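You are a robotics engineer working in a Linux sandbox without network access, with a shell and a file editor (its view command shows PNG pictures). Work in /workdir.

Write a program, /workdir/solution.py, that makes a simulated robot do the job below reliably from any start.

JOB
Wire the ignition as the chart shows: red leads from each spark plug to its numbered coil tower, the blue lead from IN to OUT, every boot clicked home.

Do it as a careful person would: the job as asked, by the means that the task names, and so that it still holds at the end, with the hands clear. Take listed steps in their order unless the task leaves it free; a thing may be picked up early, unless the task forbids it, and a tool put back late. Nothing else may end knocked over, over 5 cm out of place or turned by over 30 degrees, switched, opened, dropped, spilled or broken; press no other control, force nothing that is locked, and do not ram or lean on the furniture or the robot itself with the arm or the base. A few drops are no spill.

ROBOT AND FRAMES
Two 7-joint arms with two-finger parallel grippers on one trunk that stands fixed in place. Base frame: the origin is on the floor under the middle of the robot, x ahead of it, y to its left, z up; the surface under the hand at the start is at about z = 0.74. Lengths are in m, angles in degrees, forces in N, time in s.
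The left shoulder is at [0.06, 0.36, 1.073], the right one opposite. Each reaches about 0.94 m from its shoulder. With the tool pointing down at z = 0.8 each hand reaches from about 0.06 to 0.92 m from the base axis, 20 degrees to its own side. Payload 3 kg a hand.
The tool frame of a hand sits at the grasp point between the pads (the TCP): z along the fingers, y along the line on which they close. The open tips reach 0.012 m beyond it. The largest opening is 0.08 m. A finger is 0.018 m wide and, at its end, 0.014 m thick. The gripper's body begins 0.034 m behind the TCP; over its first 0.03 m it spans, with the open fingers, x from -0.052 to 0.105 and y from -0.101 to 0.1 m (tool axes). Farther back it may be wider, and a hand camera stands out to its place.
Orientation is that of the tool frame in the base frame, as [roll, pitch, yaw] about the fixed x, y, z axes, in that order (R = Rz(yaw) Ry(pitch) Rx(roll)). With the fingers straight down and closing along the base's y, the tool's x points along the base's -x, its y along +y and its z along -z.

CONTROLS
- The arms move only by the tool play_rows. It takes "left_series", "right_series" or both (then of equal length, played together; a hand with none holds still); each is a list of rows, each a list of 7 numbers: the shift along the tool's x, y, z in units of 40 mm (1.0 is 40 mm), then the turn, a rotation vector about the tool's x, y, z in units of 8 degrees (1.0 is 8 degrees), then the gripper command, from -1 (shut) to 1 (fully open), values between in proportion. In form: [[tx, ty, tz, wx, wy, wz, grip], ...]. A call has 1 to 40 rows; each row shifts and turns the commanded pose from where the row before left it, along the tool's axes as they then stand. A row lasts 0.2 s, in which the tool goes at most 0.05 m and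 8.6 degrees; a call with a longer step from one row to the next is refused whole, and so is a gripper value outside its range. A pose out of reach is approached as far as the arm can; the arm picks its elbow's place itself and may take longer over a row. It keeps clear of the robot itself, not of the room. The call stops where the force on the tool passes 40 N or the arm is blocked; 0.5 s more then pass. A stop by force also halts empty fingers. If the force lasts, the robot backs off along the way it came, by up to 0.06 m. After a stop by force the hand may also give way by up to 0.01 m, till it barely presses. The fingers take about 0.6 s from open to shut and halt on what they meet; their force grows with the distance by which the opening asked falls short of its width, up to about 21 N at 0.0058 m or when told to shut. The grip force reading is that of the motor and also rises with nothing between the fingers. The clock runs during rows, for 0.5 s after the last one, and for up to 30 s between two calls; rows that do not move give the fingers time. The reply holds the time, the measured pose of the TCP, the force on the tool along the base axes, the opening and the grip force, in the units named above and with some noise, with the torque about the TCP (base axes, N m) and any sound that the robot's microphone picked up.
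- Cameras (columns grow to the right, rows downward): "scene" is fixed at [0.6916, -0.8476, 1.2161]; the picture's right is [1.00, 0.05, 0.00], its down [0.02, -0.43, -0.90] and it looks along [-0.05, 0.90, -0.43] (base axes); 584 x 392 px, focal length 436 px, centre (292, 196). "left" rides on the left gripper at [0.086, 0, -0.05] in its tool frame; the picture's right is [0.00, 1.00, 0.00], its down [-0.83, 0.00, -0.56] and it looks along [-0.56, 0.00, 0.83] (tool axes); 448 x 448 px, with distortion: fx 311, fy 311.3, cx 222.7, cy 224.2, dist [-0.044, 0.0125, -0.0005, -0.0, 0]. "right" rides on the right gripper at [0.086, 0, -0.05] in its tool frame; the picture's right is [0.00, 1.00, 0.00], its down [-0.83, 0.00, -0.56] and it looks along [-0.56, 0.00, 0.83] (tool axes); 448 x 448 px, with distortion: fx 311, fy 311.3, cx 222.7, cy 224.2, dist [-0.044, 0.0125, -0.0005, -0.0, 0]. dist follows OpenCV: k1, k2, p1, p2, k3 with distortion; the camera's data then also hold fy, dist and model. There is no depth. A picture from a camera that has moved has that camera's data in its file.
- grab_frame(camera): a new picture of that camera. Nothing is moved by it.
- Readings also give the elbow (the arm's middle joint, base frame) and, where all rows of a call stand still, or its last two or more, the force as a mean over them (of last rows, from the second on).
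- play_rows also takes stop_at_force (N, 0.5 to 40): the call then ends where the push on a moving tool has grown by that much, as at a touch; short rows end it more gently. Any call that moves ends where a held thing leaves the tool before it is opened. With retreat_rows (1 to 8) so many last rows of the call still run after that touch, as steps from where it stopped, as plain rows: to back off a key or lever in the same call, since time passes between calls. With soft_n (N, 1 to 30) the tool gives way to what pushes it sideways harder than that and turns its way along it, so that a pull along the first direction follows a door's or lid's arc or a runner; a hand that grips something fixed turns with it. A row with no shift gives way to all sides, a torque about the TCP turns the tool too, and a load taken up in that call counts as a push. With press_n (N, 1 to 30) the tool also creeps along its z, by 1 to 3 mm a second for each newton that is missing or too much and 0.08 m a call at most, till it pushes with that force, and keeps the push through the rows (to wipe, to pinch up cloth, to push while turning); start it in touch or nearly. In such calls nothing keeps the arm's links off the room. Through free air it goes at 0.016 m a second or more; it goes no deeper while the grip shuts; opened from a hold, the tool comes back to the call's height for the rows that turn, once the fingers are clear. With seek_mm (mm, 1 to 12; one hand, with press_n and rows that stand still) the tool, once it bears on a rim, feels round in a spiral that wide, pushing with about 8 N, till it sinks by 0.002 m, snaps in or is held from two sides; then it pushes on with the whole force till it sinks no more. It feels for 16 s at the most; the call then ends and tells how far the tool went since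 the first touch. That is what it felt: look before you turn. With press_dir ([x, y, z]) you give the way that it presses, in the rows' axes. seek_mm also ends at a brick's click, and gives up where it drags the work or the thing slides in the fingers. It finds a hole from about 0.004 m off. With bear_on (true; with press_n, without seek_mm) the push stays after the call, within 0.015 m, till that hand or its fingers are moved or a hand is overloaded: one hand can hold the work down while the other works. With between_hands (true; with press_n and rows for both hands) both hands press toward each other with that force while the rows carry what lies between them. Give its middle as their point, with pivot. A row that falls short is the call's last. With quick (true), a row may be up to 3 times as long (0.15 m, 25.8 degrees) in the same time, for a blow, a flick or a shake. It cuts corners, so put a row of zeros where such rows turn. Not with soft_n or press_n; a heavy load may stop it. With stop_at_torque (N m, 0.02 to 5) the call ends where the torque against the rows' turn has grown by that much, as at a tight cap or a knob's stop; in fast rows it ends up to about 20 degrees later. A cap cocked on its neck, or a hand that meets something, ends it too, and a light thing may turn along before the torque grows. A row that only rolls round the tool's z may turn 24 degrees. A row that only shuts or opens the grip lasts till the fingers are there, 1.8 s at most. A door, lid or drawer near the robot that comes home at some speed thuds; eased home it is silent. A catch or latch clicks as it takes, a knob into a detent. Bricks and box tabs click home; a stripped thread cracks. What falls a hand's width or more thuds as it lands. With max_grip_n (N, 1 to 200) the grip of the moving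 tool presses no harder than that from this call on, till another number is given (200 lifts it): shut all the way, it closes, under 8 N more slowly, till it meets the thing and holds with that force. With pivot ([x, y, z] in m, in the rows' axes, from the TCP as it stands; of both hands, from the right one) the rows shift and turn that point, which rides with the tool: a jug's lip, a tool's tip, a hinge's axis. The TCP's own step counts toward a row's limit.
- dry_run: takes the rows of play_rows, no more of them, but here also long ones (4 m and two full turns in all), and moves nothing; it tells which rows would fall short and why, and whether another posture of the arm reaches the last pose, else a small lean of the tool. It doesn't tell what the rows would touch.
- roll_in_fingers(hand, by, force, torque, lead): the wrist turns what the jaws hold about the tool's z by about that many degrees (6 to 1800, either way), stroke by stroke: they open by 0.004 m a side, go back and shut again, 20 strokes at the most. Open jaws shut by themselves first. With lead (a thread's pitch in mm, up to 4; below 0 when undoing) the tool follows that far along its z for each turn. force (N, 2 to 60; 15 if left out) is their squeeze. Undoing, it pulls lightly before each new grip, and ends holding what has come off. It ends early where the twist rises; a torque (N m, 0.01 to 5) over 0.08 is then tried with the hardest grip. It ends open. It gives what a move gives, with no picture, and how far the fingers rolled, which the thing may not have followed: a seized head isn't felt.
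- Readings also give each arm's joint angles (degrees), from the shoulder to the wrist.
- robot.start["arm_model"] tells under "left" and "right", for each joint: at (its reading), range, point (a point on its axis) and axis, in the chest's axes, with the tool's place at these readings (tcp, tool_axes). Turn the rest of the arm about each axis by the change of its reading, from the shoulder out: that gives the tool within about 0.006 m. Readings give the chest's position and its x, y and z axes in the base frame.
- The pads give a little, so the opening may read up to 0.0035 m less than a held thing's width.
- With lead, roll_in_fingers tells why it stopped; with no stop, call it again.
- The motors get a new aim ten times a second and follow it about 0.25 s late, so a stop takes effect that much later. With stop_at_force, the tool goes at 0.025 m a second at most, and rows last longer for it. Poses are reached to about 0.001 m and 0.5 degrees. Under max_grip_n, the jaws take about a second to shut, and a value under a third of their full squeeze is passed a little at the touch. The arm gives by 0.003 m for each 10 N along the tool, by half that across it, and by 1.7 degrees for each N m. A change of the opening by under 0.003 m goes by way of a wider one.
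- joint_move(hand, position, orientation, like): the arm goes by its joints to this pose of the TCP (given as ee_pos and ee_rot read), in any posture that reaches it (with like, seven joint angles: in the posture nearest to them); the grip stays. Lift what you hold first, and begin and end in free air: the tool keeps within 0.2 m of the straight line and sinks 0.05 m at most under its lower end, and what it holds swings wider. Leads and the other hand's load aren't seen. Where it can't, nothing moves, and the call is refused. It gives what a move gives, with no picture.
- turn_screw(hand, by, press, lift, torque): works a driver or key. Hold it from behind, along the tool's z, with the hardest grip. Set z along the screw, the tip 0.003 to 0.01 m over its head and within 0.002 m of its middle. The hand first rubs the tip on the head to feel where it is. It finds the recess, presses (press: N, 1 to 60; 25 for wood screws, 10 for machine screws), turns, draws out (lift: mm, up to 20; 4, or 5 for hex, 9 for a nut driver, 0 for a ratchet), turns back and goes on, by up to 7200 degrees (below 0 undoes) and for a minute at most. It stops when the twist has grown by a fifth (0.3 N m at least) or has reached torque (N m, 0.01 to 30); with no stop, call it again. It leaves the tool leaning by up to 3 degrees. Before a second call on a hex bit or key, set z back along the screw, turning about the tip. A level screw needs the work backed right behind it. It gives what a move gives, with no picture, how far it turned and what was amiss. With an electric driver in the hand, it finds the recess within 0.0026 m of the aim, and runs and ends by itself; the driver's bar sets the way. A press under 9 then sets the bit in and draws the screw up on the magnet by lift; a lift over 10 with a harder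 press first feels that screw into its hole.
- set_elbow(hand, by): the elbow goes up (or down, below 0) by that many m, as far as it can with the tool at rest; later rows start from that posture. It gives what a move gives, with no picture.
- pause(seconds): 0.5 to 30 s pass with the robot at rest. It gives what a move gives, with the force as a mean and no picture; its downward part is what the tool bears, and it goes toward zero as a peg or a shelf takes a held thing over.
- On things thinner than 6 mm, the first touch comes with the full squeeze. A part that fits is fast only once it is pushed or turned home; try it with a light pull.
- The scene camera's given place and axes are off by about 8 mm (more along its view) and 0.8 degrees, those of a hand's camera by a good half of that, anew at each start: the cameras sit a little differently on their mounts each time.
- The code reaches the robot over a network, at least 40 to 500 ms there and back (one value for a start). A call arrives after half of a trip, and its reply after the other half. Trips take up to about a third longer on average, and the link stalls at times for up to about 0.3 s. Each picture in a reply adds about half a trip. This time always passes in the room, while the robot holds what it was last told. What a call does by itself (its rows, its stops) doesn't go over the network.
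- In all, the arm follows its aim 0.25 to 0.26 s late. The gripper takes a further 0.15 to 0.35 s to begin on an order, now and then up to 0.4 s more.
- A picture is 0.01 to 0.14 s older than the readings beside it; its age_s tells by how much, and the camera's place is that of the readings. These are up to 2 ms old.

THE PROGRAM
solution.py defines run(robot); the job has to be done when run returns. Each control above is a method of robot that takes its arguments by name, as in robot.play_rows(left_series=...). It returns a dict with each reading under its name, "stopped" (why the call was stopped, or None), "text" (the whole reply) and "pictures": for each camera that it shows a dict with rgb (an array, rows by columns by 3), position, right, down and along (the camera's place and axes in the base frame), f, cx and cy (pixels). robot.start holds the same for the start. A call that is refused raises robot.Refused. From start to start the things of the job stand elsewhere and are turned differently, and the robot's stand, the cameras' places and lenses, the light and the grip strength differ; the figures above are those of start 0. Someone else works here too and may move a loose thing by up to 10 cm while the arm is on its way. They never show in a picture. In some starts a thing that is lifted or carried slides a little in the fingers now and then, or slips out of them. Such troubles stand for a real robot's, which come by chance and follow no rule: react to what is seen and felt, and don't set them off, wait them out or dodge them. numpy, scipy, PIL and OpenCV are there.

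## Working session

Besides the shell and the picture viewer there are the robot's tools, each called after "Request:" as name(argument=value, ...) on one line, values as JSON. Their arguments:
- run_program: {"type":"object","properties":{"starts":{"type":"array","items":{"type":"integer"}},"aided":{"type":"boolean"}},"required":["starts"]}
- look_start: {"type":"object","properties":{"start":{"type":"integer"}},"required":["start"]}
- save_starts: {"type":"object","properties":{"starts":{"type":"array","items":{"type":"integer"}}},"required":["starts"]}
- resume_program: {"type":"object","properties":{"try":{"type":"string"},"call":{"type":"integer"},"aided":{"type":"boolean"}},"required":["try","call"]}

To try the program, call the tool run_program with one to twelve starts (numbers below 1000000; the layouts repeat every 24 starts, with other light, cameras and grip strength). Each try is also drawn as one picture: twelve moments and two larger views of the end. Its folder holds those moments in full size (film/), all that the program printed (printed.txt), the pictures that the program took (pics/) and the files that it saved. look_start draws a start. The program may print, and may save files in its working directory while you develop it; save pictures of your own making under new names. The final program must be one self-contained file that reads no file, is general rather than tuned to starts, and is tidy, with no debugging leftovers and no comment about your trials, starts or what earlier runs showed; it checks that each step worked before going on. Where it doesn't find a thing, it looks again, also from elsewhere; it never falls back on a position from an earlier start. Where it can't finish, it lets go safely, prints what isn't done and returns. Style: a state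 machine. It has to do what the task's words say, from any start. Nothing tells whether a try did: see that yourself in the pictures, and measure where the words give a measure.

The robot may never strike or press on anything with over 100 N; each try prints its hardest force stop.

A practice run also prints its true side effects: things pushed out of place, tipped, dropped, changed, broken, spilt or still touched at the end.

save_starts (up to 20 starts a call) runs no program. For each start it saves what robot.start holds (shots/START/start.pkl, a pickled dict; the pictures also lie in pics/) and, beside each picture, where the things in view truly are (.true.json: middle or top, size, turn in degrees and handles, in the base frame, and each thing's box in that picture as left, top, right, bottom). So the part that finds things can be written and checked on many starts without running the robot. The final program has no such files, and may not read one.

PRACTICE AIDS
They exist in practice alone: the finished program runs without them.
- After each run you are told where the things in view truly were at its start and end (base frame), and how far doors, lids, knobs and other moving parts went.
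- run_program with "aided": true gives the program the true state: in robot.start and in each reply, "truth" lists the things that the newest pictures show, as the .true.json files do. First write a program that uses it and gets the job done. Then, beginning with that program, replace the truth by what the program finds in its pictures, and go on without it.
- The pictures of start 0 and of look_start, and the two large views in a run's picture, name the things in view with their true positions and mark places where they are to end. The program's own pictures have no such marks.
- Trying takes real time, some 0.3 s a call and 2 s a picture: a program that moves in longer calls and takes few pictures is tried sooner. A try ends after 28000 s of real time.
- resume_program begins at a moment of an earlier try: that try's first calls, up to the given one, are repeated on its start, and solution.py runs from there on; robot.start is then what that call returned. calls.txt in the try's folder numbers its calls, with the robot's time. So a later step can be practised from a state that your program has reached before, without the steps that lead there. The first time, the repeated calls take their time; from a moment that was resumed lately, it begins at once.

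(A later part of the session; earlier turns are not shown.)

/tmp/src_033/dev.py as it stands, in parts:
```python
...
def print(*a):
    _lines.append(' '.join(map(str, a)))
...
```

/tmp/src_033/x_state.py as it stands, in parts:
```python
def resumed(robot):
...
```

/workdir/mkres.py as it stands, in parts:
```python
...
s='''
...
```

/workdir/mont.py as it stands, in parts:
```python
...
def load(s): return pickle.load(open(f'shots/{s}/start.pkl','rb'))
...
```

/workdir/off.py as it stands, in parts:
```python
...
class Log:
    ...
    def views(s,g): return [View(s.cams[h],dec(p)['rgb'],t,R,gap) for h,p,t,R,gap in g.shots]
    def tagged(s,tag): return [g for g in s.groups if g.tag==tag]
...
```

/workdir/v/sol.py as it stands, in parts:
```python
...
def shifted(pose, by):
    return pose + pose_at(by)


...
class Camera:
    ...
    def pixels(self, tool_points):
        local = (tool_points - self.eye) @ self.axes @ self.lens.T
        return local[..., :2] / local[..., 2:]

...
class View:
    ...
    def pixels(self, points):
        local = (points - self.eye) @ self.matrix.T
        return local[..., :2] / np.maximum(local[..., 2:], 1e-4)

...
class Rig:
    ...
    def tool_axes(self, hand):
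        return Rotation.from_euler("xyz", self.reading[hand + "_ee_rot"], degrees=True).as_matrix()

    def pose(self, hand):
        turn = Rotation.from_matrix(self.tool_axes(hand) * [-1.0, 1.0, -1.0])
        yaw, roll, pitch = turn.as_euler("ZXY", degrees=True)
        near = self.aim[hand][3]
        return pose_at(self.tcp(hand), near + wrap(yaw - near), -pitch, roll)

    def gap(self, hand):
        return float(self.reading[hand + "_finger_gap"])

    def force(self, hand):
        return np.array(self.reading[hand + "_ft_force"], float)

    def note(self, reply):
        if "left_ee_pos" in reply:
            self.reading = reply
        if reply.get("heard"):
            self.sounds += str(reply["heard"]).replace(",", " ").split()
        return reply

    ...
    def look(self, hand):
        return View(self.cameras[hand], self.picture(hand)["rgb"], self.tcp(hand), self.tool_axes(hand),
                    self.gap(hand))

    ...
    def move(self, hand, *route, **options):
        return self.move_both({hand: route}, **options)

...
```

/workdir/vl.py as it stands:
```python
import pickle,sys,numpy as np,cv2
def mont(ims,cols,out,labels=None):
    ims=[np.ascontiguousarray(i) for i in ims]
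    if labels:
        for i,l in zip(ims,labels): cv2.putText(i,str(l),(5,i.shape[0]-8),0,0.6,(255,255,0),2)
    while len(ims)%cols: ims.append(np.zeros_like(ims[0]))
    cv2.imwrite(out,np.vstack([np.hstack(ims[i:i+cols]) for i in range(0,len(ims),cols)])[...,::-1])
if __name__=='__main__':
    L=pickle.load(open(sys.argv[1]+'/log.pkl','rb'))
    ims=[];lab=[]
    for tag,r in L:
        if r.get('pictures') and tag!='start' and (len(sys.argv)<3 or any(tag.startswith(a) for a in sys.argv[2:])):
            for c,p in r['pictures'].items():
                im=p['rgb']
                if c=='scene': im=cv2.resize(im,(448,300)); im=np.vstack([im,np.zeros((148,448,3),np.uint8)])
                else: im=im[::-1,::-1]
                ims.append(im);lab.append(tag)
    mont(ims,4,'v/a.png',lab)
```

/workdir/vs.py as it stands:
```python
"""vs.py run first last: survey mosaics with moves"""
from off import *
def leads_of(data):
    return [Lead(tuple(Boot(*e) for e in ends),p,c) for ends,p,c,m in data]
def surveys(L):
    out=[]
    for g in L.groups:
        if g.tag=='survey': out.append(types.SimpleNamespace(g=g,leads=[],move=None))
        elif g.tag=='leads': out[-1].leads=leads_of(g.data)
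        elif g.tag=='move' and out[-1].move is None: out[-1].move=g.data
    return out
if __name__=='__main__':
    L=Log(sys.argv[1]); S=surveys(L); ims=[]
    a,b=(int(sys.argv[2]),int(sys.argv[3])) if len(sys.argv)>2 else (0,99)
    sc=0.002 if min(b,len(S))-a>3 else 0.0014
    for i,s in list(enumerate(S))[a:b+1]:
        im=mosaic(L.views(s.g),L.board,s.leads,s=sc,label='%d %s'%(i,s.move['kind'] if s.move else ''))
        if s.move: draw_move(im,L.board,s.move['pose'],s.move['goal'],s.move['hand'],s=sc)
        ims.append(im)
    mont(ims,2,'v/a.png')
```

```bash
cd /workdir; cat src/a_head.py src/b_rig.py
```

```text
"""Wire an ignition board: red leads from spark plugs to like-numbered towers, blue from IN to OUT.

A state machine (class Job) finds the board by its numerals. Then, over and over, it surveys the table, plans one
move and makes it: laying a lead out in the open, or plugging in one boot. A boot counts as home only if its click
was heard and the later surveys still show it on its post.
"""

from dataclasses import dataclass, replace
from enum import Enum, auto
from itertools import combinations, permutations, product

import cv2
import numpy as np
from scipy import ndimage
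from scipy.optimize import least_squares
from scipy.spatial import cKDTree
from scipy.spatial.transform import Rotation

HANDS = ("left", "right")
OTHER = {"left": "right", "right": "left"}
SIDE = {"left": 1.0, "right": -1.0}
UP = np.array([0.0, 0.0, 1.0])
SHOULDER = np.array([0.06, 0.36, 1.073])
WIDEST = 0.08  # opening of the fingers
TABLE_Z = 0.74


# ----------------------------------------------------------------------------- poses and cameras
# A pose is [x, y, z, yaw, tilt, roll]: yaw is the heading in which the hand's camera looks,
# tilt leans the wrist back from that heading, roll leans it to the right.

def ramp(values, low, high):
    return np.clip((values - low) / (high - low), 0.0, 1.0).astype(np.float32)


def grid(*values):
    """All combinations of the values, as one flat array for each."""
    return [column.ravel() for column in np.meshgrid(*values)]


def unit(v):
    return v / (np.linalg.norm(v, axis=-1, keepdims=True) + 1e-12)


def wrap(degrees):
    return (degrees + 180.0) % 360.0 - 180.0


def heading(yaw, pitch=0.0):
    yaw, pitch = np.broadcast_arrays(np.radians(yaw), np.radians(pitch))
    return np.stack([np.cos(yaw) * np.cos(pitch), np.sin(yaw) * np.cos(pitch), np.sin(pitch)], -1)


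def yaw_of(v):
    return np.degrees(np.arctan2(v[..., 1], v[..., 0]))


def pose_at(point, yaw=0.0, tilt=0.0, roll=0.0):
    return np.stack(np.broadcast_arrays(*np.asarray(point, float).T, yaw, tilt, roll), -1)


def shifted(pose, by):
    return pose + pose_at(by)


def lifted(pose, height):
    return shifted(pose, UP * max(height - pose[2], 0.0))


def axes_of(pose):
    turn = Rotation.from_euler("ZXY", pose[..., [3, 5, 4]] * [1, 1, -1], degrees=True)
    return turn.as_matrix() * [-1.0, 1.0, -1.0]


NOMINAL_EYE = np.array([0.086, 0.0, -0.0505])
CAMERA_DIP = 56.0  # how far below level it looks when the fingers point down


def pose_looking_at(target, distance, yaw, tilt):
    """The pose whose camera has the target in the middle of its picture."""
    axes = axes_of(pose_at(target, yaw, tilt))
    eye = target - distance * heading(yaw, tilt - CAMERA_DIP)
    return pose_at(eye - axes @ NOMINAL_EYE, yaw, tilt)


class Camera:
    """A hand camera: its lens, and its mount on the tool with the correction found for it."""

    def __init__(self, picture, tool_axes):
        self.lens = np.array([[picture["f"], 0, picture["cx"]],
                              [0, picture.get("fy", picture["f"]), picture["cy"]], [0, 0, 1.0]])
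        self.size = picture["rgb"].shape[1::-1]
        self.maps = cv2.initUndistortRectifyMap(self.lens, np.array(picture.get("dist", np.zeros(5))),
                                                None, self.lens, self.size, cv2.CV_32FC1)
        given = np.array([picture["right"], picture["down"], picture["along"]]).T
        self.nominal_axes = Rotation.from_matrix(tool_axes.T @ given).as_matrix()
        self.correct(np.zeros(6))

    def correct(self, correction):
        self.correction = np.array(correction)
        self.eye = NOMINAL_EYE + correction[:3]
        self.axes = self.nominal_axes @ Rotation.from_rotvec(correction[3:]).as_matrix()

    def pixels(self, tool_points):
        local = (tool_points - self.eye) @ self.axes @ self.lens.T
        return local[..., :2] / local[..., 2:]

    def free_of_fingers(self, gap):
        """Mask of the pixels that the fingers don't hide."""
        mask = np.ones(self.size[::-1], np.uint8)
        for side in (-1, 1):
            for sections in (((0.013, 0.016), (-0.010, 0.019)), ((-0.007, 0.019), (-0.036, 0.034))):
                corners = np.array([[x, side * (gap / 2 + y), z] for z, thick in sections
                                    for x in (-0.012, 0.012) for y in (-0.001, thick)])
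                cv2.fillConvexPoly(mask, cv2.convexHull(self.pixels(corners).astype(np.int32)), 0)
        return cv2.erode(mask, np.ones((5, 5), np.uint8))


class View:
    """One undistorted picture with the tool's place when it was taken."""

    def __init__(self, camera, rgb, tcp, tool_axes, gap):
        self.camera, self.tcp, self.tool_axes, self.gap = camera, tcp, tool_axes, gap
        self.rgb = cv2.remap(np.asarray(rgb, np.float32), *camera.maps, cv2.INTER_LINEAR)

    @property
    def eye(self):
        return self.tcp + self.tool_axes @ self.camera.eye

    @property
    def matrix(self):
        return self.camera.lens @ (self.tool_axes @ self.camera.axes).T

    def pixels(self, points):
        local = (points - self.eye) @ self.matrix.T
        return local[..., :2] / np.maximum(local[..., 2:], 1e-4)

    def rays(self, pixels):
        ones = np.ones(pixels.shape[:-1] + (1,))
        return np.concatenate([pixels, ones], -1) @ np.linalg.inv(self.matrix).T

    def on_plane(self, image, origin, per_column, per_row, size):
        """The image as it falls on a plane, sampled on a grid of (columns, rows)."""
        homography = self.matrix @ np.array([per_column, per_row, origin - self.eye]).T
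        return cv2.warpPerspective(image, homography, size, flags=cv2.INTER_LINEAR | cv2.WARP_INVERSE_MAP)


# ----------------------------------------------------------------------------- the arms

class Rig:
    """Moves the hands through poses and keeps the newest readings."""

    def __init__(self, robot):
        self.robot = robot
        self.reading = robot.start
        self.sounds = []
        self.aim = {hand: np.zeros(6) for hand in HANDS}
        self.aim = {hand: self.pose(hand) for hand in HANDS}
        self.opening = dict.fromkeys(HANDS, WIDEST)
        self.cameras = {hand: Camera(self.picture(hand), self.tool_axes(hand)) for hand in HANDS}

    def tcp(self, hand):
        return np.array(self.reading[hand + "_ee_pos"], float)

    def tool_axes(self, hand):
        return Rotation.from_euler("xyz", self.reading[hand + "_ee_rot"], degrees=True).as_matrix()

    def pose(self, hand):
        turn = Rotation.from_matrix(self.tool_axes(hand) * [-1.0, 1.0, -1.0])
        yaw, roll, pitch = turn.as_euler("ZXY", degrees=True)
        near = self.aim[hand][3]
        return pose_at(self.tcp(hand), near + wrap(yaw - near), -pitch, roll)

    def gap(self, hand):
        return float(self.reading[hand + "_finger_gap"])

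    def force(self, hand):
        return np.array(self.reading[hand + "_ft_force"], float)

    def note(self, reply):
        if "left_ee_pos" in reply:
            self.reading = reply
        if reply.get("heard"):
            self.sounds += str(reply["heard"]).replace(",", " ").split()
        return reply

    def picture(self, hand):
        return self.note(self.robot.grab_frame(camera=hand))["pictures"][hand]

    def look(self, hand):
        return View(self.cameras[hand], self.picture(hand)["rgb"], self.tcp(hand), self.tool_axes(hand),
                    self.gap(hand))

    def rows(self, hand, poses):
        grip = 2 * self.opening[hand] / WIDEST - 1
        rows = []
        for a, b in zip([self.aim[hand], *poses], poses):
            axes = axes_of(a)
            turn = Rotation.from_matrix(axes.T @ axes_of(b)).as_rotvec(degrees=True)
            rows.append([*(axes.T @ (b[:3] - a[:3]) / 0.04).tolist(), *(turn / 8).tolist(), grip])
        return rows

    def timetable(self, routes, step):
        """Each hand's route of poses, cut into the same number of short steps."""
        knots, marks = {}, {}
        for hand, route in routes.items():
            knots[hand] = np.array([self.aim[hand], *route])
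            legs = np.diff(knots[hand], axis=0)
            turn = np.linalg.norm(legs[:, 3:], axis=1) + 0.4 * np.abs(legs[:, 3:5]).min(axis=1)
            spans = np.maximum(np.linalg.norm(legs[:, :3], axis=1) / step, turn / 8.0)
            marks[hand] = np.concatenate([[0.0], np.cumsum(spans + 1e-6)])
        count = int(np.ceil(max(m[-1] for m in marks.values())))
        speeds = np.array([0.4, *[1.0] * (count - 1), 0.6, 0.25] if count > 2 else [1.0] * count)
        progress = np.cumsum(speeds) / speeds.sum()
        return {hand: list(np.array([np.interp(progress * marks[hand][-1], marks[hand], column)
                                     for column in knots[hand].T]).T) for hand in routes}

    def move_both(self, routes, step=0.045, rest=0, **options):
        """Follow the routes and rest for so many rows; False if the robot stopped on the way."""
        plan = {hand: poses + poses[-1:] * rest for hand, poses in self.timetable(routes, step).items()}
        for first in range(0, len(next(iter(plan.values()))), 40):
            part = {hand: poses[first:first + 40] for hand, poses in plan.items()}
            series = {hand + "_series": self.rows(hand, poses) for hand, poses in part.items()}
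            stopped = self.note(self.robot.play_rows(**series, **options))["stopped"]
            arrived = not stopped
            for hand, poses in part.items():
                nearest = min(reversed(poses), key=lambda pose: self.miss(hand, pose))
                self.aim[hand] = nearest if stopped else poses[-1]
                if stopped or self.miss(hand, poses[-1]) > 0.025:
                    self.aim[hand] = self.pose(hand)
                    arrived = False
            if not arrived:
                return False
        return True

    def move(self, hand, *route, **options):
        return self.move_both({hand: route}, **options)

    def miss(self, hand, pose):
        turn = Rotation.from_matrix(axes_of(pose).T @ self.tool_axes(hand)).magnitude()
        return np.linalg.norm(self.tcp(hand) - pose[:3]) + 0.15 * turn

    def swing(self, hand, pose):
        """Go to a pose in free air by the joints, which also brings the arm back to its natural posture."""
        bearing = float(yaw_of(pose[:3] - SHOULDER * [1, SIDE[hand], 1]))
        posture = [-SIDE[hand] * bearing, 20.0, 0.0, 110.0, 0.0, 45.0, SIDE[hand] * float(pose[3] - bearing)]
        angles = Rotation.from_matrix(axes_of(pose)).as_euler("xyz", degrees=True)
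        try:
            self.note(self.robot.joint_move(hand=hand, position=pose[:3].tolist(), orientation=angles.tolist(),
                                            like=posture))
        except self.robot.Refused:
            SAY('  REFUSED', hand, np.round(pose, 2))
            return self.move(hand, pose)
        self.aim[hand] = pose
        arrived = self.miss(hand, pose) < 0.01
        if not arrived:
            self.aim[hand] = self.pose(hand)
        return arrived

    def settle_at(self, hand, pose):
        """Take out what is left between a pose and the reading."""
        for _ in range(3):
            if np.linalg.norm(self.tcp(hand) - pose[:3]) > 0.0007:
                self.aim[hand] = self.pose(hand)
                self.move(hand, pose, step=0.005, rest=1)

    def set_opening(self, hand, *widths, **options):
        rows = []
        for width in widths:
            self.opening[hand] = width
            rows += self.rows(hand, [self.aim[hand]])
        self.note(self.robot.play_rows(**{hand + "_series": rows}, **options))
```

```bash
cd /workdir && ls runs/033_start4816/pics | awk -F_ '$1>=545 && $1<=620' | grep png | tr '\n' ' '; cat vp.py; cat vm.py; sed -n 556,570p runs/033_start4816/calls.txt | cut -c1-400
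```

```text
546_right.png 555_left.png 556_right.png 558_left.png 559_right.png 561_left.png 562_right.png 564_left.png 565_right.png 569_right.png 575_left.png 587_left.png 588_right.png 590_left.png 591_right.png 593_left.png 594_right.png 596_left.png 597_right.png 601_right.png 607_left.png """vp.py RUN TAG [cols] [scale]: the pictures under the marks with this tag"""
from off import *
L=pickle.load(open('runs/%s/log.pkl'%sys.argv[1],'rb')); ims=[]; lab=[]; on=False; n=-1
sc=float(sys.argv[4]) if len(sys.argv)>4 else 0.6
for name,k,d in L:
    if name=='mark': on=k in sys.argv[2].split(','); continue
    n+=1
    if on:
        for c,p in d['pictures'].items():
            im=dec(p)['rgb']
            if c=='scene': im=np.vstack([cv2.resize(im,(448,300)),np.zeros((148,448,3),np.uint8)])
            ims.append(cv2.resize(im,None,fx=sc,fy=sc,interpolation=cv2.INTER_AREA)); lab.append('#%d %s'%(n,c[0]))
mont(ims,int(sys.argv[3]) if len(sys.argv)>3 else 5,'v/a.png',lab)
"""vm.py run i j k run i ...: chosen survey mosaics"""
from vs import *
ims=[]
for a in sys.argv[1:]:
    if '_' in a: L=Log(a); S=surveys(L); run=a.split('start')[1]; continue
    r=[int(x) for x in a.split('-')]
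    for i in range(r[0],min(r[-1]+1,len(S))):
        s=S[i]; sc=0.0025
        im=mosaic(L.views(s.g),L.board,s.leads,s=sc,label='%s:%d %s'%(run,i,s.move['kind'] if s.move else ''))
        if s.move: draw_move(im,L.board,s.move['pose'],s.move['goal'],s.move['hand'],s=sc)
        if s.move and s.move.get('pred') is not None: draw_shape(im,L.board,s.move['pred'],sc)
        ims.append(im)
mont(ims,3,'v/a.png')
556 1345.8 s play_rows
557 1346.9 s play_rows
558 1348.1 s play_rows
559 1349.2 s play_rows
560 1353.3 s play_rows
561 1356.3 s play_rows
562 1357.2 s play_rows
563 1360.2 s play_rows
564 1361.2 s play_rows
565 1362.8 s play_rows
566 1364.7 s play_rows
567 1366.1 s play_rows
568 1370.3 s play_rows
569 1371.3 s play_rows
570 1374.5 s play_rows
```

```bash
cd /workdir && cat off.py; cat src/dev.py
```

```text
"""offline helpers"""
import pickle,glob,sys,time,types
src=''.join(open(f).read() for f in sorted(glob.glob('/workdir/src/[a-w]_*.py')))
open('/workdir/v/sol.py','w').write(src); sys.path.insert(0,'/workdir/v')
import sol
from sol import *
from vl import mont
np.set_printoptions(precision=4,suppress=True,linewidth=200)
def dec(p): return dict(p,rgb=cv2.imdecode(np.frombuffer(p['rgb'],np.uint8),1)[...,::-1])
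class Log:
    def __init__(s,run):
        s.L=pickle.load(open((run if '/' in run else '/workdir/runs/'+run)+'/log.pkl','rb')); s.cams={}; s.groups=[]; r=None; s.board=None
        cur=None
        for i,(name,k,d) in enumerate(s.L):
            if name=='mark':
                cur=types.SimpleNamespace(tag=k,data=d,shots=[],truth={},i=i,t=r['t'],call=sum(1 for e in s.L[1:i] if e[0]!='mark')); s.groups.append(cur)
                if k=='calibrated':
                    s.board=Board(*d['board'])
                    for h in HANDS: s.cams[h].correct(d[h])
                continue
            if 'left_ee_pos' in d: r=d
            for h in HANDS:
                if h in d['pictures']:
                    R=Rotation.from_euler('xyz',r[h+'_ee_rot'],degrees=True).as_matrix()
                    if h not in s.cams: s.cams[h]=Camera(dec(d['pictures'][h]),R)
                    if cur: cur.shots.append((h,d['pictures'][h],np.array(r[h+'_ee_pos']),R,r[h+'_finger_gap']))
            if cur and d.get('truth') and d['pictures']:
                for t in d['truth']:
                    if 'boot' in t['name']:
                        for k2 in [k2 for k2 in cur.truth if np.linalg.norm(np.subtract(k2,t['centre']))<0.004]: del cur.truth[k2]
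                        cur.truth[tuple(t['centre'])]=t
    def views(s,g): return [View(s.cams[h],dec(p)['rgb'],t,R,gap) for h,p,t,R,gap in g.shots]
    def tagged(s,tag): return [g for g in s.groups if g.tag==tag]
def cal7(run):
    L=Log(run); vl=L.views(L.tagged('calleft')[0]); vr=L.views(L.tagged('calright')[0])
    b=board_from_rows(find_row(vl[0],PLUGS),find_row(vr[0],TOWERS))
    L.calviews=vl+vr+L.views(L.tagged('survey')[0])
    ok=calibrate(b,[L.cams[h] for h in HANDS],L.calviews); L.board=b
    return L,ok
def load7(run):
    L=Log(run); x,y,yaw,t,c=pickle.load(open(run+'/cal.pkl','rb')); L.board=Board(x,y,yaw,t)
    for h,k in zip(HANDS,c): L.cams[h].correct(k)
    return L
def mosaic(V,board,leads=(),s=1e-3,label=''):
    o=np.array([0.85,board.y+0.36,0.745]); grid=(o,-heading(90)*s,-heading(0)*s,(int(1.2/s),int(0.42/s)))
    T=0;W=1e-9
    for v in V:
        j,i=np.meshgrid(np.arange(grid[3][0]),np.arange(grid[3][1])); d=np.hypot(o[0]-i*s-v.eye[0],o[1]-j*s-v.eye[1])
        w=(v.on_plane(v.camera.free_of_fingers(v.gap).astype(np.float32),*grid)>0.99)*np.exp(-d/0.02)*1e9
        T=T+v.on_plane(v.rgb,*grid)*w[...,None]; W=W+w[...,None]
    im=np.ascontiguousarray((T/W).astype(np.uint8))
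    px=lambda P:np.round(np.stack([(o[1]-P[...,1])/s,(o[0]-P[...,0])/s],-1)).astype(np.int32)
    for k,l in enumerate(leads):
        c=[(0,255,0),(0,255,255),(255,255,0),(255,0,255),(255,255,255)][k%5]
        cv2.polylines(im,[px(l.path)],False,c,1)
        for e in l.ends: cv2.arrowedLine(im,tuple(map(int,px(e.tail))),tuple(map(int,px(e.middle+e.axis*0.024))),c if e.score else (255,128,0),1,tipLength=0.25)
    cv2.putText(im,label,(5,im.shape[0]-8),0,0.6,(255,255,0),2)
    return im
def err(boot,truth):
    if not truth: return ''
    t=min(truth.values(),key=lambda t:np.linalg.norm(boot.middle-t['centre']))
    return '%s %.0f %.0f'%(np.round((boot.middle-t['centre'])*1e3,1),wrap(boot.yaw-t['yaw']-90),boot.pitch-(t['tilt']-90))
def fmt(p): return '(%.3f %.3f %.3f y%.0f t%.0f)'%tuple(p[:5])
def descr(m):
    if m is None: return 'None'
    return '%s %s %s %s op%.0f c%.1f -> %s h%.2f'%(m.hand,m.lead.colour,'PLUG%d'%m.post if m.post is not None else 'lay' if m.boot else 'drag',fmt(m.pose),m.opening*1e3,m.cost,fmt(m.goal),m.height)
def draw_move(im,board,pose,goal,hand,s=1e-3):
    o=np.array([0.85,board.y+0.36]); px=lambda P:(int((o[1]-P[1])/s),int((o[0]-P[0])/s))
    c=(0,0,0) if hand=='left' else (120,0,160)
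    cv2.arrowedLine(im,px(pose),px(goal),c,1,tipLength=0.05)
    for p in (pose,goal):
        a=heading(p[3]+90)*0.02; cv2.line(im,px(p[:3]-a),px(p[:3]+a),c,2); cv2.line(im,px(p),px(p[:3]-heading(p[3])*0.02),c,2)
def calls(L,a,b,hand,joints=False):
    for i,(n,k,d) in enumerate(L.L[a:b],a):
        if n!='mark' and hand+'_ee_pos' in d: print('#%d'%sum(e[0]!='mark' for e in L.L[1:i+1]),n[:5],len(k.get(hand+'_series',[])),d['t'],d[hand+'_ee_pos'],d[hand+'_ft_force'],d[hand+'_finger_gap'],np.round(d[hand+'_joint angles']) if joints else '',(d['stopped'] or '')[:70],d.get('heard') or '',[e[:130] for e in d['extra'] if e and not e.startswith(('stopped','heard'))] or '')
def draw_shape(im,board,P,s,c=(0,90,255)):
    q=np.round(np.stack([(board.y+0.36-P.imag)/s,(0.85-P.real)/s],-1)).astype(np.int32)
    for p in q: cv2.circle(im,tuple(map(int,p)),1,c,-1)
    cv2.polylines(im,[q[:2],q[-2:]],False,c,1)


import pickle as _pk, time as _tm
class _Rec:
    def __init__(s, robot):
        s._r = robot; s.start = robot.start; s.Refused = robot.Refused; s.log = []; s.truth = None
        s._add('start', {}, robot.start)
    def _add(s, name, k, rep):
        d = {a: b for a, b in rep.items() if a not in ('pictures', 'text')}
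        d['pictures'] = {c: dict(p, rgb=cv2.imencode('.jpg', np.ascontiguousarray(p['rgb'][..., ::-1]), [cv2.IMWRITE_JPEG_QUALITY, 96, cv2.IMWRITE_JPEG_SAMPLING_FACTOR, cv2.IMWRITE_JPEG_SAMPLING_FACTOR_444])[1].tobytes()) for c, p in rep.get('pictures', {}).items()}
        d['extra'] = [l for l in rep.get('text', '').split('\n') if not l.startswith(('left_', 'right_', 'chest', 't:', 'left joints', 'right joints', 'taken'))]
        if rep.get('truth') is not None: s.truth = rep['truth']
        s.log.append((name, k, d))
    def mark(s, tag, data=None):
        s.log.append(('mark', tag, data))
    def __getattr__(s, name):
        f = getattr(s._r, name)
        def g(**k):
            rep = f(**k); s._add(name, k, rep); return rep
        return g
_run = run
import builtins as _bi, traceback as _tb
_lines = []
def print(*a):
    _lines.append(' '.join(map(str, a)))
def run(robot):
    global REC
    REC = r = _Rec(robot); t = _tm.time()
    try: _run(r)
    except Exception:
        print(_tb.format_exc()); _bi.print(_tb.format_exc()[-600:])
    finally:
        _pk.dump(r.log, open('log.pkl', 'wb')); open('say.txt', 'w').write('\n'.join(_lines) + '\n')
        _bi.print(_lines[-1][-150:], 'real', round(_tm.time() - t), 'cpu', round(_tm.process_time()))
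def MARK(tag, data=None):
    REC.mark(tag, data)
def SAY(*a): print(*a)
def BOOT(b): return (b.colour, b.middle, b.axis, b.score, b.post)
def CALIBRATED(job):
    b = job.board
    return dict(board=(b.x, b.y, b.yaw, b.tower_of), **{h: c.correction for h, c in job.rig.cameras.items()})
def LEADS(leads):
    print('S%d t=%.0f #%d ' % (sum(e[1] == 'survey' for e in REC.log if e[0] == 'mark') - 1, [e for e in REC.log if e[0] != 'mark' and 't' in e[2]][-1][2]['t'], sum(e[0] != 'mark' for e in REC.log) - 1) + ' '.join('%s[%s]c%.0f' % (l.colour[0], ','.join('P%d' % e.post if e.post is not None else '%.2f' % e.score for e in l.ends), l.cost) for l in leads))
    return [([BOOT(e) for e in l.ends], l.path, l.cost, 0) for l in leads]
def MOVE(m):
    if m is None: print('NO MOVE'); return None
    f = lambda p: '(%.3f %.3f %.3f y%.0f t%.0f)' % tuple(p[:5])
    kind = 'PLUG%d' % m.post if m.post is not None else 'lay' if m.boot else 'drag' if len(m.route) == 1 else 'carry%.0f' % yaw_of(m.route[0] - m.goal)
    if m.boot and m.boot.post is not None: kind = 'RE' + kind
    print('> %s %s %s %s op%.0f c%.1f -> %s' % (m.hand, m.lead.colour, kind, f(m.pose), m.opening * 1e3, m.cost, f(m.goal)))
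    return dict(hand=m.hand, pose=m.pose.copy(), goal=m.goal.copy(), kind=kind, pred=laid(resting_shape(m.lead), pose_at(m.goal[:3], yaw_of(m.route[0] - m.goal))) @ [1, 1j, 0] if 'carry' in kind else None)
def HELD(job, seen):
    rig, hand = job.rig, job.move.hand
    R = rig.tool_axes(hand)
    s = '  inspect %.2f seen-held %s %.0f' % (seen.score, np.round((seen.middle - job.held.middle)[::2] * 1e3, 1), seen.pitch - job.held.pitch)
    T = [t for t in REC.truth or [] if 'boot' in t['name']]
    if T:
        t = min(T, key=lambda t: np.linalg.norm(rig.tcp(hand) - t['centre']))
        s += ' | true-seen %s %.0f' % (np.round(((t['centre'] - rig.tcp(hand)) @ R - seen.middle) * 1e3, 1), t['tilt'] - 90 - np.degrees(np.arcsin((R @ seen.axis)[2])))
    print(s)
MOST_MOVES = 30
```

```bash
cd /workdir && cat > t_4816.py <<'E'
from off import *
L=Log('033_start4816')
ims=[];lab=[]
g=L.tagged('inspect')[-1]
v=L.views(g)[0]
hand,held,tcp,R=g.data
c=v.pixels(tcp).astype(int)
def crop(v,c,h=45,z=5):
    im=cv2.copyMakeBorder(v.rgb.astype(np.uint8),h,h,h,h,0)[c[1]:c[1]+2*h,c[0]:c[0]+2*h]
    return cv2.resize(im,None,fx=z,fy=z,interpolation=cv2.INTER_CUBIC)
ims.append(crop(v,c)); lab.append('inspect')
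for gi in (18,19):
  g=L.tagged('survey')[gi]
  for v in L.views(g):
    c=v.pixels(np.array([0.788,-0.27,0.795])).astype(int)
    if 40<c[0]<410 and 20<c[1]<430: ims.append(crop(v,c,75,3)); lab.append('s%d'%gi)
mont(ims[:6],3,'v/a.png',lab[:6])
for e in L.L:
    pass
idx=[i for i,e in enumerate(L.L) if e[0]!='mark']
for n in (559,560,561,563,568,591,592):
    d=L.L[idx[n]][2]; print(n,d['right_ee_pos'],d['right_ee_rot'],d['right_moment'],d['extra'],d['stopped'])
E
python t_4816.py; ls runs/033_start4816/film
```

```text
559 [0.7577, -0.3096, 0.7987] [179.9, 5.0, 179.9] [0.01, 0.0, -0.04] [] None
560 [0.7863, -0.3089, 0.7979] [-179.6, 5.1, -180.0] [0.01, -0.01, -0.01] [] None
561 [0.7868, -0.3093, 0.7982] [-179.8, 4.5, -180.0] [-0.02, 0.05, 0.02] ["stopped in row 11 (right hand): the force on the tool changed by as much as was asked; the commanded pose now lies on the row's line, as far along as the tool got"] stopped in row 11 (right hand): the force on the tool changed by as much as was asked; the commanded pose now lies on the row's line, as far along as the tool got
563 [0.7867, -0.3091, 0.7982] [180.0, 4.5, 179.9] [0.03, 0.05, 0.02] ["stopped in row 11 (right hand): the force on the tool changed by as much as was asked; the commanded pose now lies on the row's line, as far along as the tool got"] stopped in row 11 (right hand): the force on the tool changed by as much as was asked; the commanded pose now lies on the row's line, as far along as the tool got
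568 [0.7537, -0.309, 0.7922] [-179.8, 4.1, 179.9] [-0.03, 0.04, 0.05] ["stopped in row 18 (right hand): the force on the tool changed by as much as was asked; the commanded pose now lies on the row's line, as far along as the tool got"] stopped in row 18 (right hand): the force on the tool changed by as much as was asked; the commanded pose now lies on the row's line, as far along as the tool got
591 [0.7741, -0.3098, 0.7984] [-179.8, 13.9, 179.9] [-0.03, -0.03, -0.02] [] None
592 [0.7875, -0.3091, 0.7993] [179.8, 13.4, 179.7] [-0.01, 0.04, -0.02] ["stopped in row 25 (right hand): the force on the tool changed by as much as was asked; the commanded pose now lies on the row's line, as far along as the tool got"] stopped in row 25 (right hand): the force on the tool changed by as much as was asked; the commanded pose now lies on the row's line, as far along as the tool got
00_0s.png
01_68s.png
02_117s.png
03_226s.png
04_329s.png
05_528s.png
06_751s.png
07_1082s.png
08_1267s.png
09_1561s.png
10_1825s.png
11_2196s.png
```

View /workdir/v/a.png

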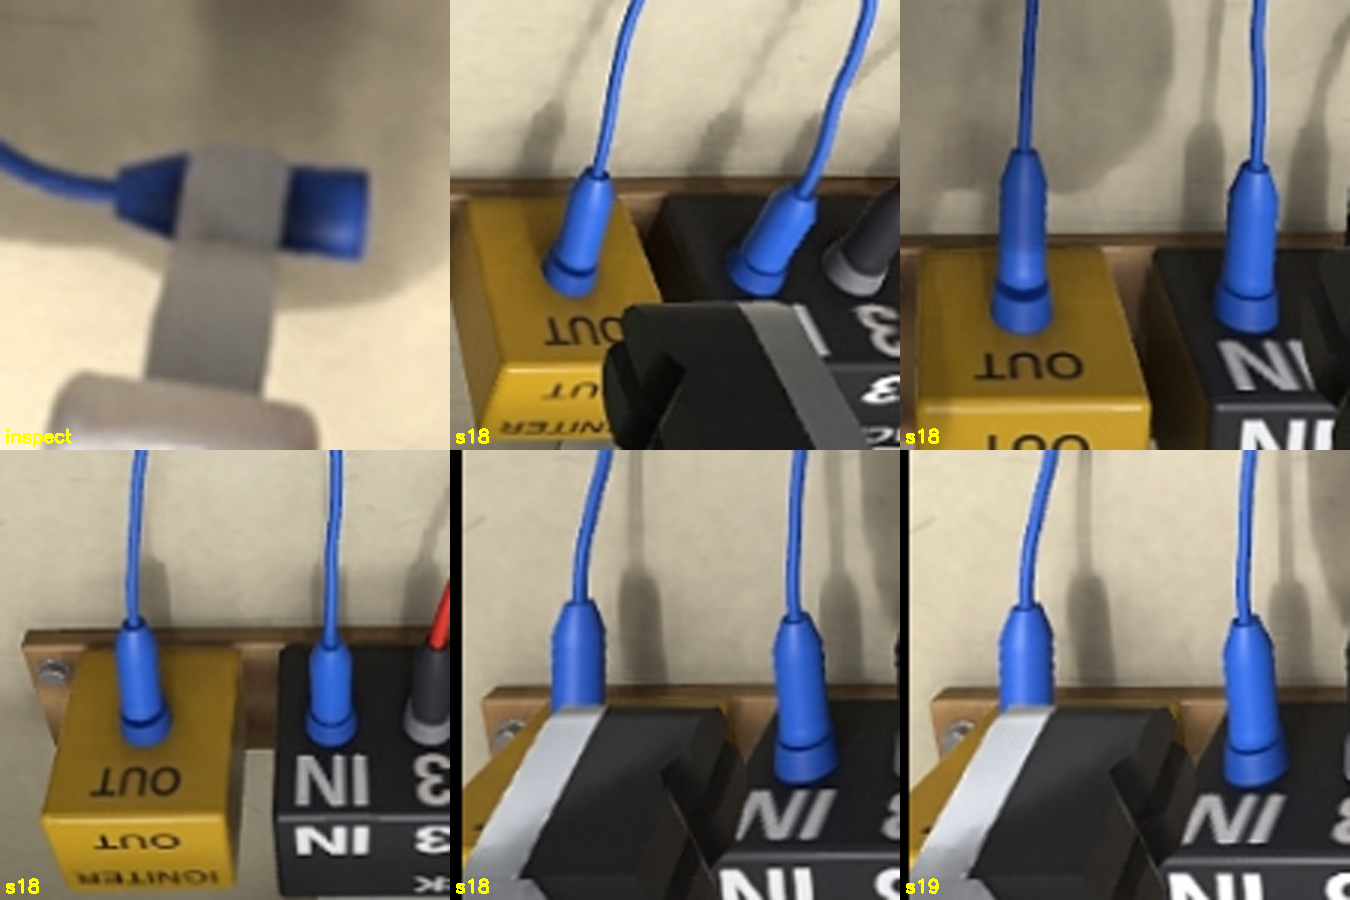

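```bash
cd /workdir && cat > t_pushes.py <<'E'
import pickle,glob,sys,re,numpy as np
for run in sorted(sum([glob.glob('runs/%s_*'%p) for p in sys.argv[1:]],[])):
    try: L=pickle.load(open(run+'/log.pkl','rb'))
    except Exception: continue
    out=[]; kind=''
    for n,k,d in L:
        if n=='mark':
            if k=='move' and d: kind=d['kind']; hand=d['hand']
            continue
        if n=='play_rows' and 'PLUG' in kind and 'RE' not in kind:
            f=k.get('stop_at_force',0); snap='snap' in str(d.get('heard'))
            if f>=15 or snap:
                m=re.search(r'row (\d+)',d['stopped'] or '')
                out.append('%s:%d%s%s'%(kind[4:],f,'r'+m.group(1) if m else '', '*' if snap else '!!'))
    print(run[5:], int(run.split('start')[1])%24, ' '.join(sorted(out,key=lambda s:s[0])))
E
python t_pushes.py 024 025 029 033; cat mkres.py; cat src/x_reseat.py
```

```text
024_start10 10 0:24* 1:24r13* 2:24r11* 3:24r10* 4:24r13* 5:24r10* 6:24r12* 7:24r11* 8:24r12* 9:24r11*
024_start11 11 0:24r10* 1:24r10* 2:24r10* 3:24r12* 4:24r12* 5:24r11* 6:24r11* 7:24r11* 8:24r10* 9:24r10*
024_start17 17 0:24* 1:24r13* 2:24* 3:24* 4:24r11* 5:24* 6:24* 7:24* 8:24* 9:24*
024_start18 18 0:24r13* 1:24r11* 2:6* 3:24r10* 4:24r12* 5:24r10* 6:24r10* 7:24* 8:24r11* 9:24r11*
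024_start21 21 0:24r11* 1:24r11* 2:24r10* 3:24r10* 4:24r11* 5:24r10* 6:24r11* 7:24r10* 8:24r10* 9:24r10*
024_start4 4 0:24r11* 1:24r10* 2:24r10* 3:24r10* 4:24r11* 5:24r10* 6:24r11* 7:6r17* 8:24r17* 9:24r10*
024_start6 6 0:24r11* 1:24r11* 2:24r18* 3:24r12* 4:24r12* 5:24r10* 6:24r11* 7:24r11* 8:24r11* 9:24r10*
024_start8 8 0:24r10* 1:24r11* 2:24r11* 3:24r11* 4:24r11* 5:24r12* 6:24r10* 7:6r17* 8:24r11* 9:6r17*
025_start1 1 0:24* 1:24* 1:24* 2:6* 3:6r17* 4:24r11* 5:24* 6:24r13!! 6:24r19!! 6:28!! 6:24r13!! 6:28r16* 7:24r12* 8:24r13* 9:24*
025_start12 12 0:24r10* 1:24r10* 2:24* 3:24r13* 4:24r13* 5:24r10* 6:24* 7:24* 8:24r13* 9:24r11*
025_start14 14 0:24r10* 1:6r17* 2:24r12* 3:24r11* 4:24r12* 5:24r10* 6:24r12* 7:24* 8:24r13* 9:24r11*
025_start16 16 0:6* 1:24r10* 2:24r9* 3:24r11* 4:24r11* 5:24r9* 6:24r11* 7:24r10* 8:24r11* 9:24r10*
025_start2 2 0:24r10* 1:24r11* 2:24r10* 3:24r10* 4:24r11* 5:6r17* 6:6* 7:24r12* 8:24r11* 9:24r12*
025_start20 20 0:6* 1:24r13* 2:24r11* 3:24* 4:24r11* 5:24r12* 6:24r13* 7:24r13* 8:24r13* 9:24*
025_start22 22 0:24r11* 1:24r10* 2:24r9* 3:24r12* 4:24r11* 5:24r11* 6:24r12* 7:24r10* 8:24r12* 9:24r11*
025_start23 23 0:24r11* 1:6* 2:24* 3:24r12* 4:24r9* 5:24r9* 6:24r13* 7:24r13* 8:24* 9:24*
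025_start7 7 0:24* 1:24* 2:24* 3:24* 4:24r12* 5:24* 6:24* 7:24* 8:24* 9:24*
025_start9 9 0:24* 1:24* 2:24* 3:24* 4:24r17* 5:24* 6:24r12* 7:24* 8:24* 9:24*
029_start240 0 0:24r10* 1:24r11* 2:24r11* 3:24r9* 4:6* 5:6r17* 6:6r17* 7:24r11* 8:24r10* 9:24r10*
029_start243 3 0:6* 1:24r10!! 1:32r16* 2:24r10* 3:24r9* 4:24r10* 5:24r11* 6:24* 7:24r10* 8:24* 9:6*
029_start244 4 0:24r12* 1:24r12* 2:24r9* 3:24r9* 4:24r12* 5:6r17* 6:24r11* 7:24r10* 8:24r11* 9:24r12*
029_start245 5 0:24r11* 1:24r10* 2:24r18* 3:24r12* 4:24r11* 5:24r10* 6:24r11* 7:24r11* 8:24r13* 9:24r12*
029_start246 6 0:24r10* 1:24r13* 2:24r9* 3:24r11* 4:24* 5:24r10* 6:24r11* 7:24* 8:24* 9:24r13*
029_start248 8 0:24r11* 1:24r12* 2:24r10* 3:24r11* 4:6r17* 5:24r11* 6:24r11* 7:24r12* 8:24r12* 9:24r11*
029_start250 10 0:24r13* 1:24r12* 2:24r12* 3:24r11* 4:24r13* 5:24r12* 6:24r11* 7:24r12* 8:24* 9:24r10*
029_start253 13 0:24r9* 1:24r9* 2:24r9* 3:24r11* 4:24r11* 5:24r10* 6:24r12* 7:24* 8:24r12* 9:24r11*
029_start255 15 0:24r11* 1:24r11* 2:24r9* 3:24r11* 4:24r11* 5:24r10* 6:24r12* 7:24r10* 8:24r10* 9:24r10*
029_start257 17 0:24r10* 1:24* 2:24* 3:24* 4:24r12* 5:24r12* 6:24* 7:24r12* 8:24* 9:6r17*
029_start259 19 0:24r12* 1:24r12* 2:24r10* 3:24r12* 4:24r12* 5:24r12* 6:24r13* 7:24r12* 8:24* 9:24r11*
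033_start4804 4 0:24r10* 1:6r17* 2:24r13* 3:24r10* 4:24r11* 5:24r11* 6:24r11* 7:24r11* 8:24r12* 9:24r12*
033_start4808 8 0:24r11* 1:24r12* 2:24r12* 3:24r11* 4:24r12* 5:24r11* 6:6r17* 7:24r11* 8:6* 9:24r12*
033_start4810 10 0:24* 1:24* 2:24* 3:24* 4:24* 5:24* 6:24* 7:6r17* 8:24* 9:24*
033_start4815 15 0:24r10* 1:24r10* 2:24r10* 3:24r10* 4:24r11* 5:24r10* 6:24r12* 7:24r10* 8:24r11* 9:24r18*
033_start4816 16 0:24r11* 1:24r10* 2:24r11* 3:24r11* 4:24r11* 5:24r9* 6:6* 7:24r10* 8:24r11* 9:24r11!! 9:28r11!! 9:30r18!!
033_start4817 17 0:24r11* 1:24r11* 2:24r11* 3:24r11* 4:24r10* 5:24r11* 6:24r10* 7:24r12* 8:24r12* 9:24r11*
033_start4820 20 0:24r11* 1:6* 2:24r10* 3:24r9* 4:24r11* 5:24r10* 6:24r12* 7:24r10* 8:24r11* 9:24r11*
033_start4821 21 0:24* 1:24r12* 2:24* 3:6* 4:6r17* 5:24* 6:6* 7:24* 8:24* 9:24*
033_start4822 22 0:24r11* 1:24r11* 2:24r10* 3:24r11* 4:6* 5:6* 6:24* 7:24* 8:24* 9:24r11*
033_start4823 23 0:24r10* 1:6* 2:24* 3:24r10* 4:24r12* 5:6* 6:24r11* 7:24* 8:24* 9:24r11*
"""mkres.py RUN CALL: src/x_state.py with resumed(robot)"""
from vs import *
L=Log(sys.argv[1]); call=int(sys.argv[2]); c=L.tagged('calibrated')[0].data
G=[g for g in L.groups if g.call<=call]
m=([g.data for g in G if g.tag=='move' and g.data] or [None])[-1]
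leads=leads_of(([g.data for g in G if g.tag=='leads'] or [[]])[-1])
filled=sorted({e.post for l in leads for e in l.ends}-{None})
s='''
def resumed(robot):
    job = Job(robot); rig = job.rig
    job.board = Board(%r, %r, %r, %r)
    for h, c in %r.items(): rig.cameras[h].correct(np.array(c))
    job.filled, job.clicked = set(%r), set(%r)
    for h in HANDS: rig.opening[h] = 0.0 if rig.gap(h) < 0.019 else rig.gap(h) if rig.gap(h) < 0.078 else 0.08
'''%(*map(float,c['board'][:3]),tuple(c['board'][3]),{h:c[h].tolist() for h in HANDS},filled,filled)
if m:
    l=min(leads,key=lambda l:cKDTree(l.points).query(m['pose'][:3])[0])
    s+='''    lead = Lead(tuple(Boot(c, np.array(p), np.array(a), s, k) for c, p, a, s, k in %r), np.array(%r), 15.0)
    job.move = m = Move(%r, np.array(%r), 0.02, 0.0, lead, goal=np.array(%r))
    if abs(rig.aim[m.hand][3]) > 90: rig.aim[m.hand] = m.goal; rig.aim[m.hand] = rig.pose(m.hand)
    m.route = %s
'''%([(e.colour,e.middle.tolist(),e.axis.tolist(),float(e.score),e.post) for e in l.ends],np.round(l.path,4).tolist(),m['hand'],m['pose'].tolist(),m['goal'].tolist(),
    'trailing_route(m.goal, %s, leg_length(lead.colour))'%m['kind'][5:] if 'carry' in m['kind'] else '[lifted(m.goal, DRAG_Z)]')
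open('src/x_state.py','w').write(s+'    return job\n')

def run(robot):
    job = resumed(robot); rig = job.rig; m = job.move; h = m.hand; m.post = 6; m.boot = m.lead.ends[0]
    def truth():
        rig.look('left'); rig.look('right')
        for t in REC.truth or []:
            if 'boot' in t['name'] and np.linalg.norm(np.subtract(t['centre'], rig.tcp(h))) < 0.06: print('   truth', {k: t[k] for k in t if k in ('centre', 'yaw', 'tilt')})
    truth(); print(rig.pose(h), rig.force(h), rig.reading[h + '_moment'])
    start = rig.aim[h]
    for force in (8, 16, 32):
        if 'snap' in rig.sounds: break
        ok = rig.move(h, shifted(start, [0.014, 0, 0]), step=0.001, stop_at_force=force)
        print(force, ok, rig.pose(h), rig.force(h), rig.reading[h + '_moment'], rig.sounds, rig.reading['stopped'])
        truth()
    print('END', rig.sounds)
```

```bash
cd /workdir && python mkres.py 033_start4816 560 && cat > src/x_stuck.py <<'E'

def run(robot):
    job = resumed(robot); rig = job.rig; m = job.move; h = m.hand; m.post = 9
    def truth(tag):
        rig.look('left'); rig.look('right')
        print(tag, np.round(rig.pose(h), 4), rig.force(h), rig.reading[h + '_moment'], rig.gap(h), rig.sounds, (rig.reading['stopped'] or '')[:40])
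        for t in REC.truth or []:
            if 'boot' in t['name'] and np.linalg.norm(np.subtract(t['centre'], rig.tcp(h))) < 0.1: print('      truth', {k: t[k] for k in t if k not in ('box', 'size', 'name')})
    truth('start')
    start = rig.aim[h]
    rig.move(h, shifted(start, [0.010, 0, 0]), step=0.001, stop_at_force=24)
    truth('push24')
    rig.move(h, rig.pose(h), step=0.004)
    for f in (15, 22, 30):
        if 'snap' in rig.sounds: break
        d = (rig.tool_axes(h).T @ np.array([1.0, 0, 0])).tolist()
        rep = rig.note(robot.play_rows(**{h + '_series': [[0, 0, 0, 0, 0, 0, -1]] * 12}, press_n=f, press_dir=d))
        print([l for l in rep['text'].split('\n') if not l.startswith(('left', 'right', 'chest', 't:'))])
        rig.aim[h] = rig.pose(h)
        truth('press%d' % f)
    print('END', rig.sounds)
E
python build.py x_state.py x_stuck.py
```

```text
1752 lines
```

Request:
resume_program(try="033_start4816", call=560, aided=true)

```text
start 4816: the program ran to its end; ended at 1371 s after 17 calls; force stops 0; side effects: ig wire b is still touched; picture: runs/034_start4816/film.png
truly, at the start (base frame, m): red lead middle [0.62, 0.147, 0.744]; black lead boot middle [0.582, 0.266, 0.749], turned 1.0 degrees; black lead boot middle [0.654, 0.267, 0.749], turned 1.0 degrees; red lead middle [0.732, -0.172, 0.753]; black lead boot middle [0.651, -0.079, 0.749], turned 24.0 degrees; black lead boot middle [0.717, -0.05, 0.749], turned 24.0 degrees; red lead middle [0.618, -0.175, 0.744]; black lead boot middle [0.558, -0.285, 0.749], turned 168.0 degrees; black lead boot middle [0.628, -0.3, 0.749], turned 168.0 degrees; red lead middle [0.752, 0.272, 0.744]; black lead boot middle [0.696, 0.161, 0.749], turned 170.0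 degrees; black lead boot middle [0.767, 0.148, 0.749], turned 170.0 degrees; blue lead middle [0.697, -0.325, 0.744]; blue lead boot middle [0.699, -0.225, 0.749], turned -22.0 degrees; blue lead boot middle [0.766, -0.252, 0.749], turned -22.0 degrees
truly, at the end (base frame, m): red lead middle [0.691, -0.047, 0.775]; black lead boot middle [0.788, 0.086, 0.795], turned -90.0 degrees; black lead boot middle [0.788, -0.179, 0.795], turned -90.0 degrees; red lead middle [0.693, 0.005, 0.779]; black lead boot middle [0.788, 0.146, 0.795], turned -90.0 degrees; black lead boot middle [0.788, -0.134, 0.795], turned -90.0 degrees; red lead middle [0.671, -0.03, 0.782]; black lead boot middle [0.788, -0.089, 0.795], turned -90.0 degrees; black lead boot middle [0.788, 0.026, 0.795], turned -90.0 degrees; red lead middle [0.686, 0.08, 0.778]; black lead boot middle [0.788, -0.044, 0.795], turned -90.0 degrees; black lead boot middle [0.788, 0.206, 0.795], turned -90.0 degrees; blue lead middle [0.697, -0.264, 0.774]; blue lead boot middle [0.788, -0.224, 0.795], turned -90.0 degrees; blue lead boot middle [0.788, -0.309, 0.793], turned -88.0 degrees; wiring chart middle [1.095, -0.021, 0.873], turned -89.0 degrees
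END [] real 21 cpu 1
```

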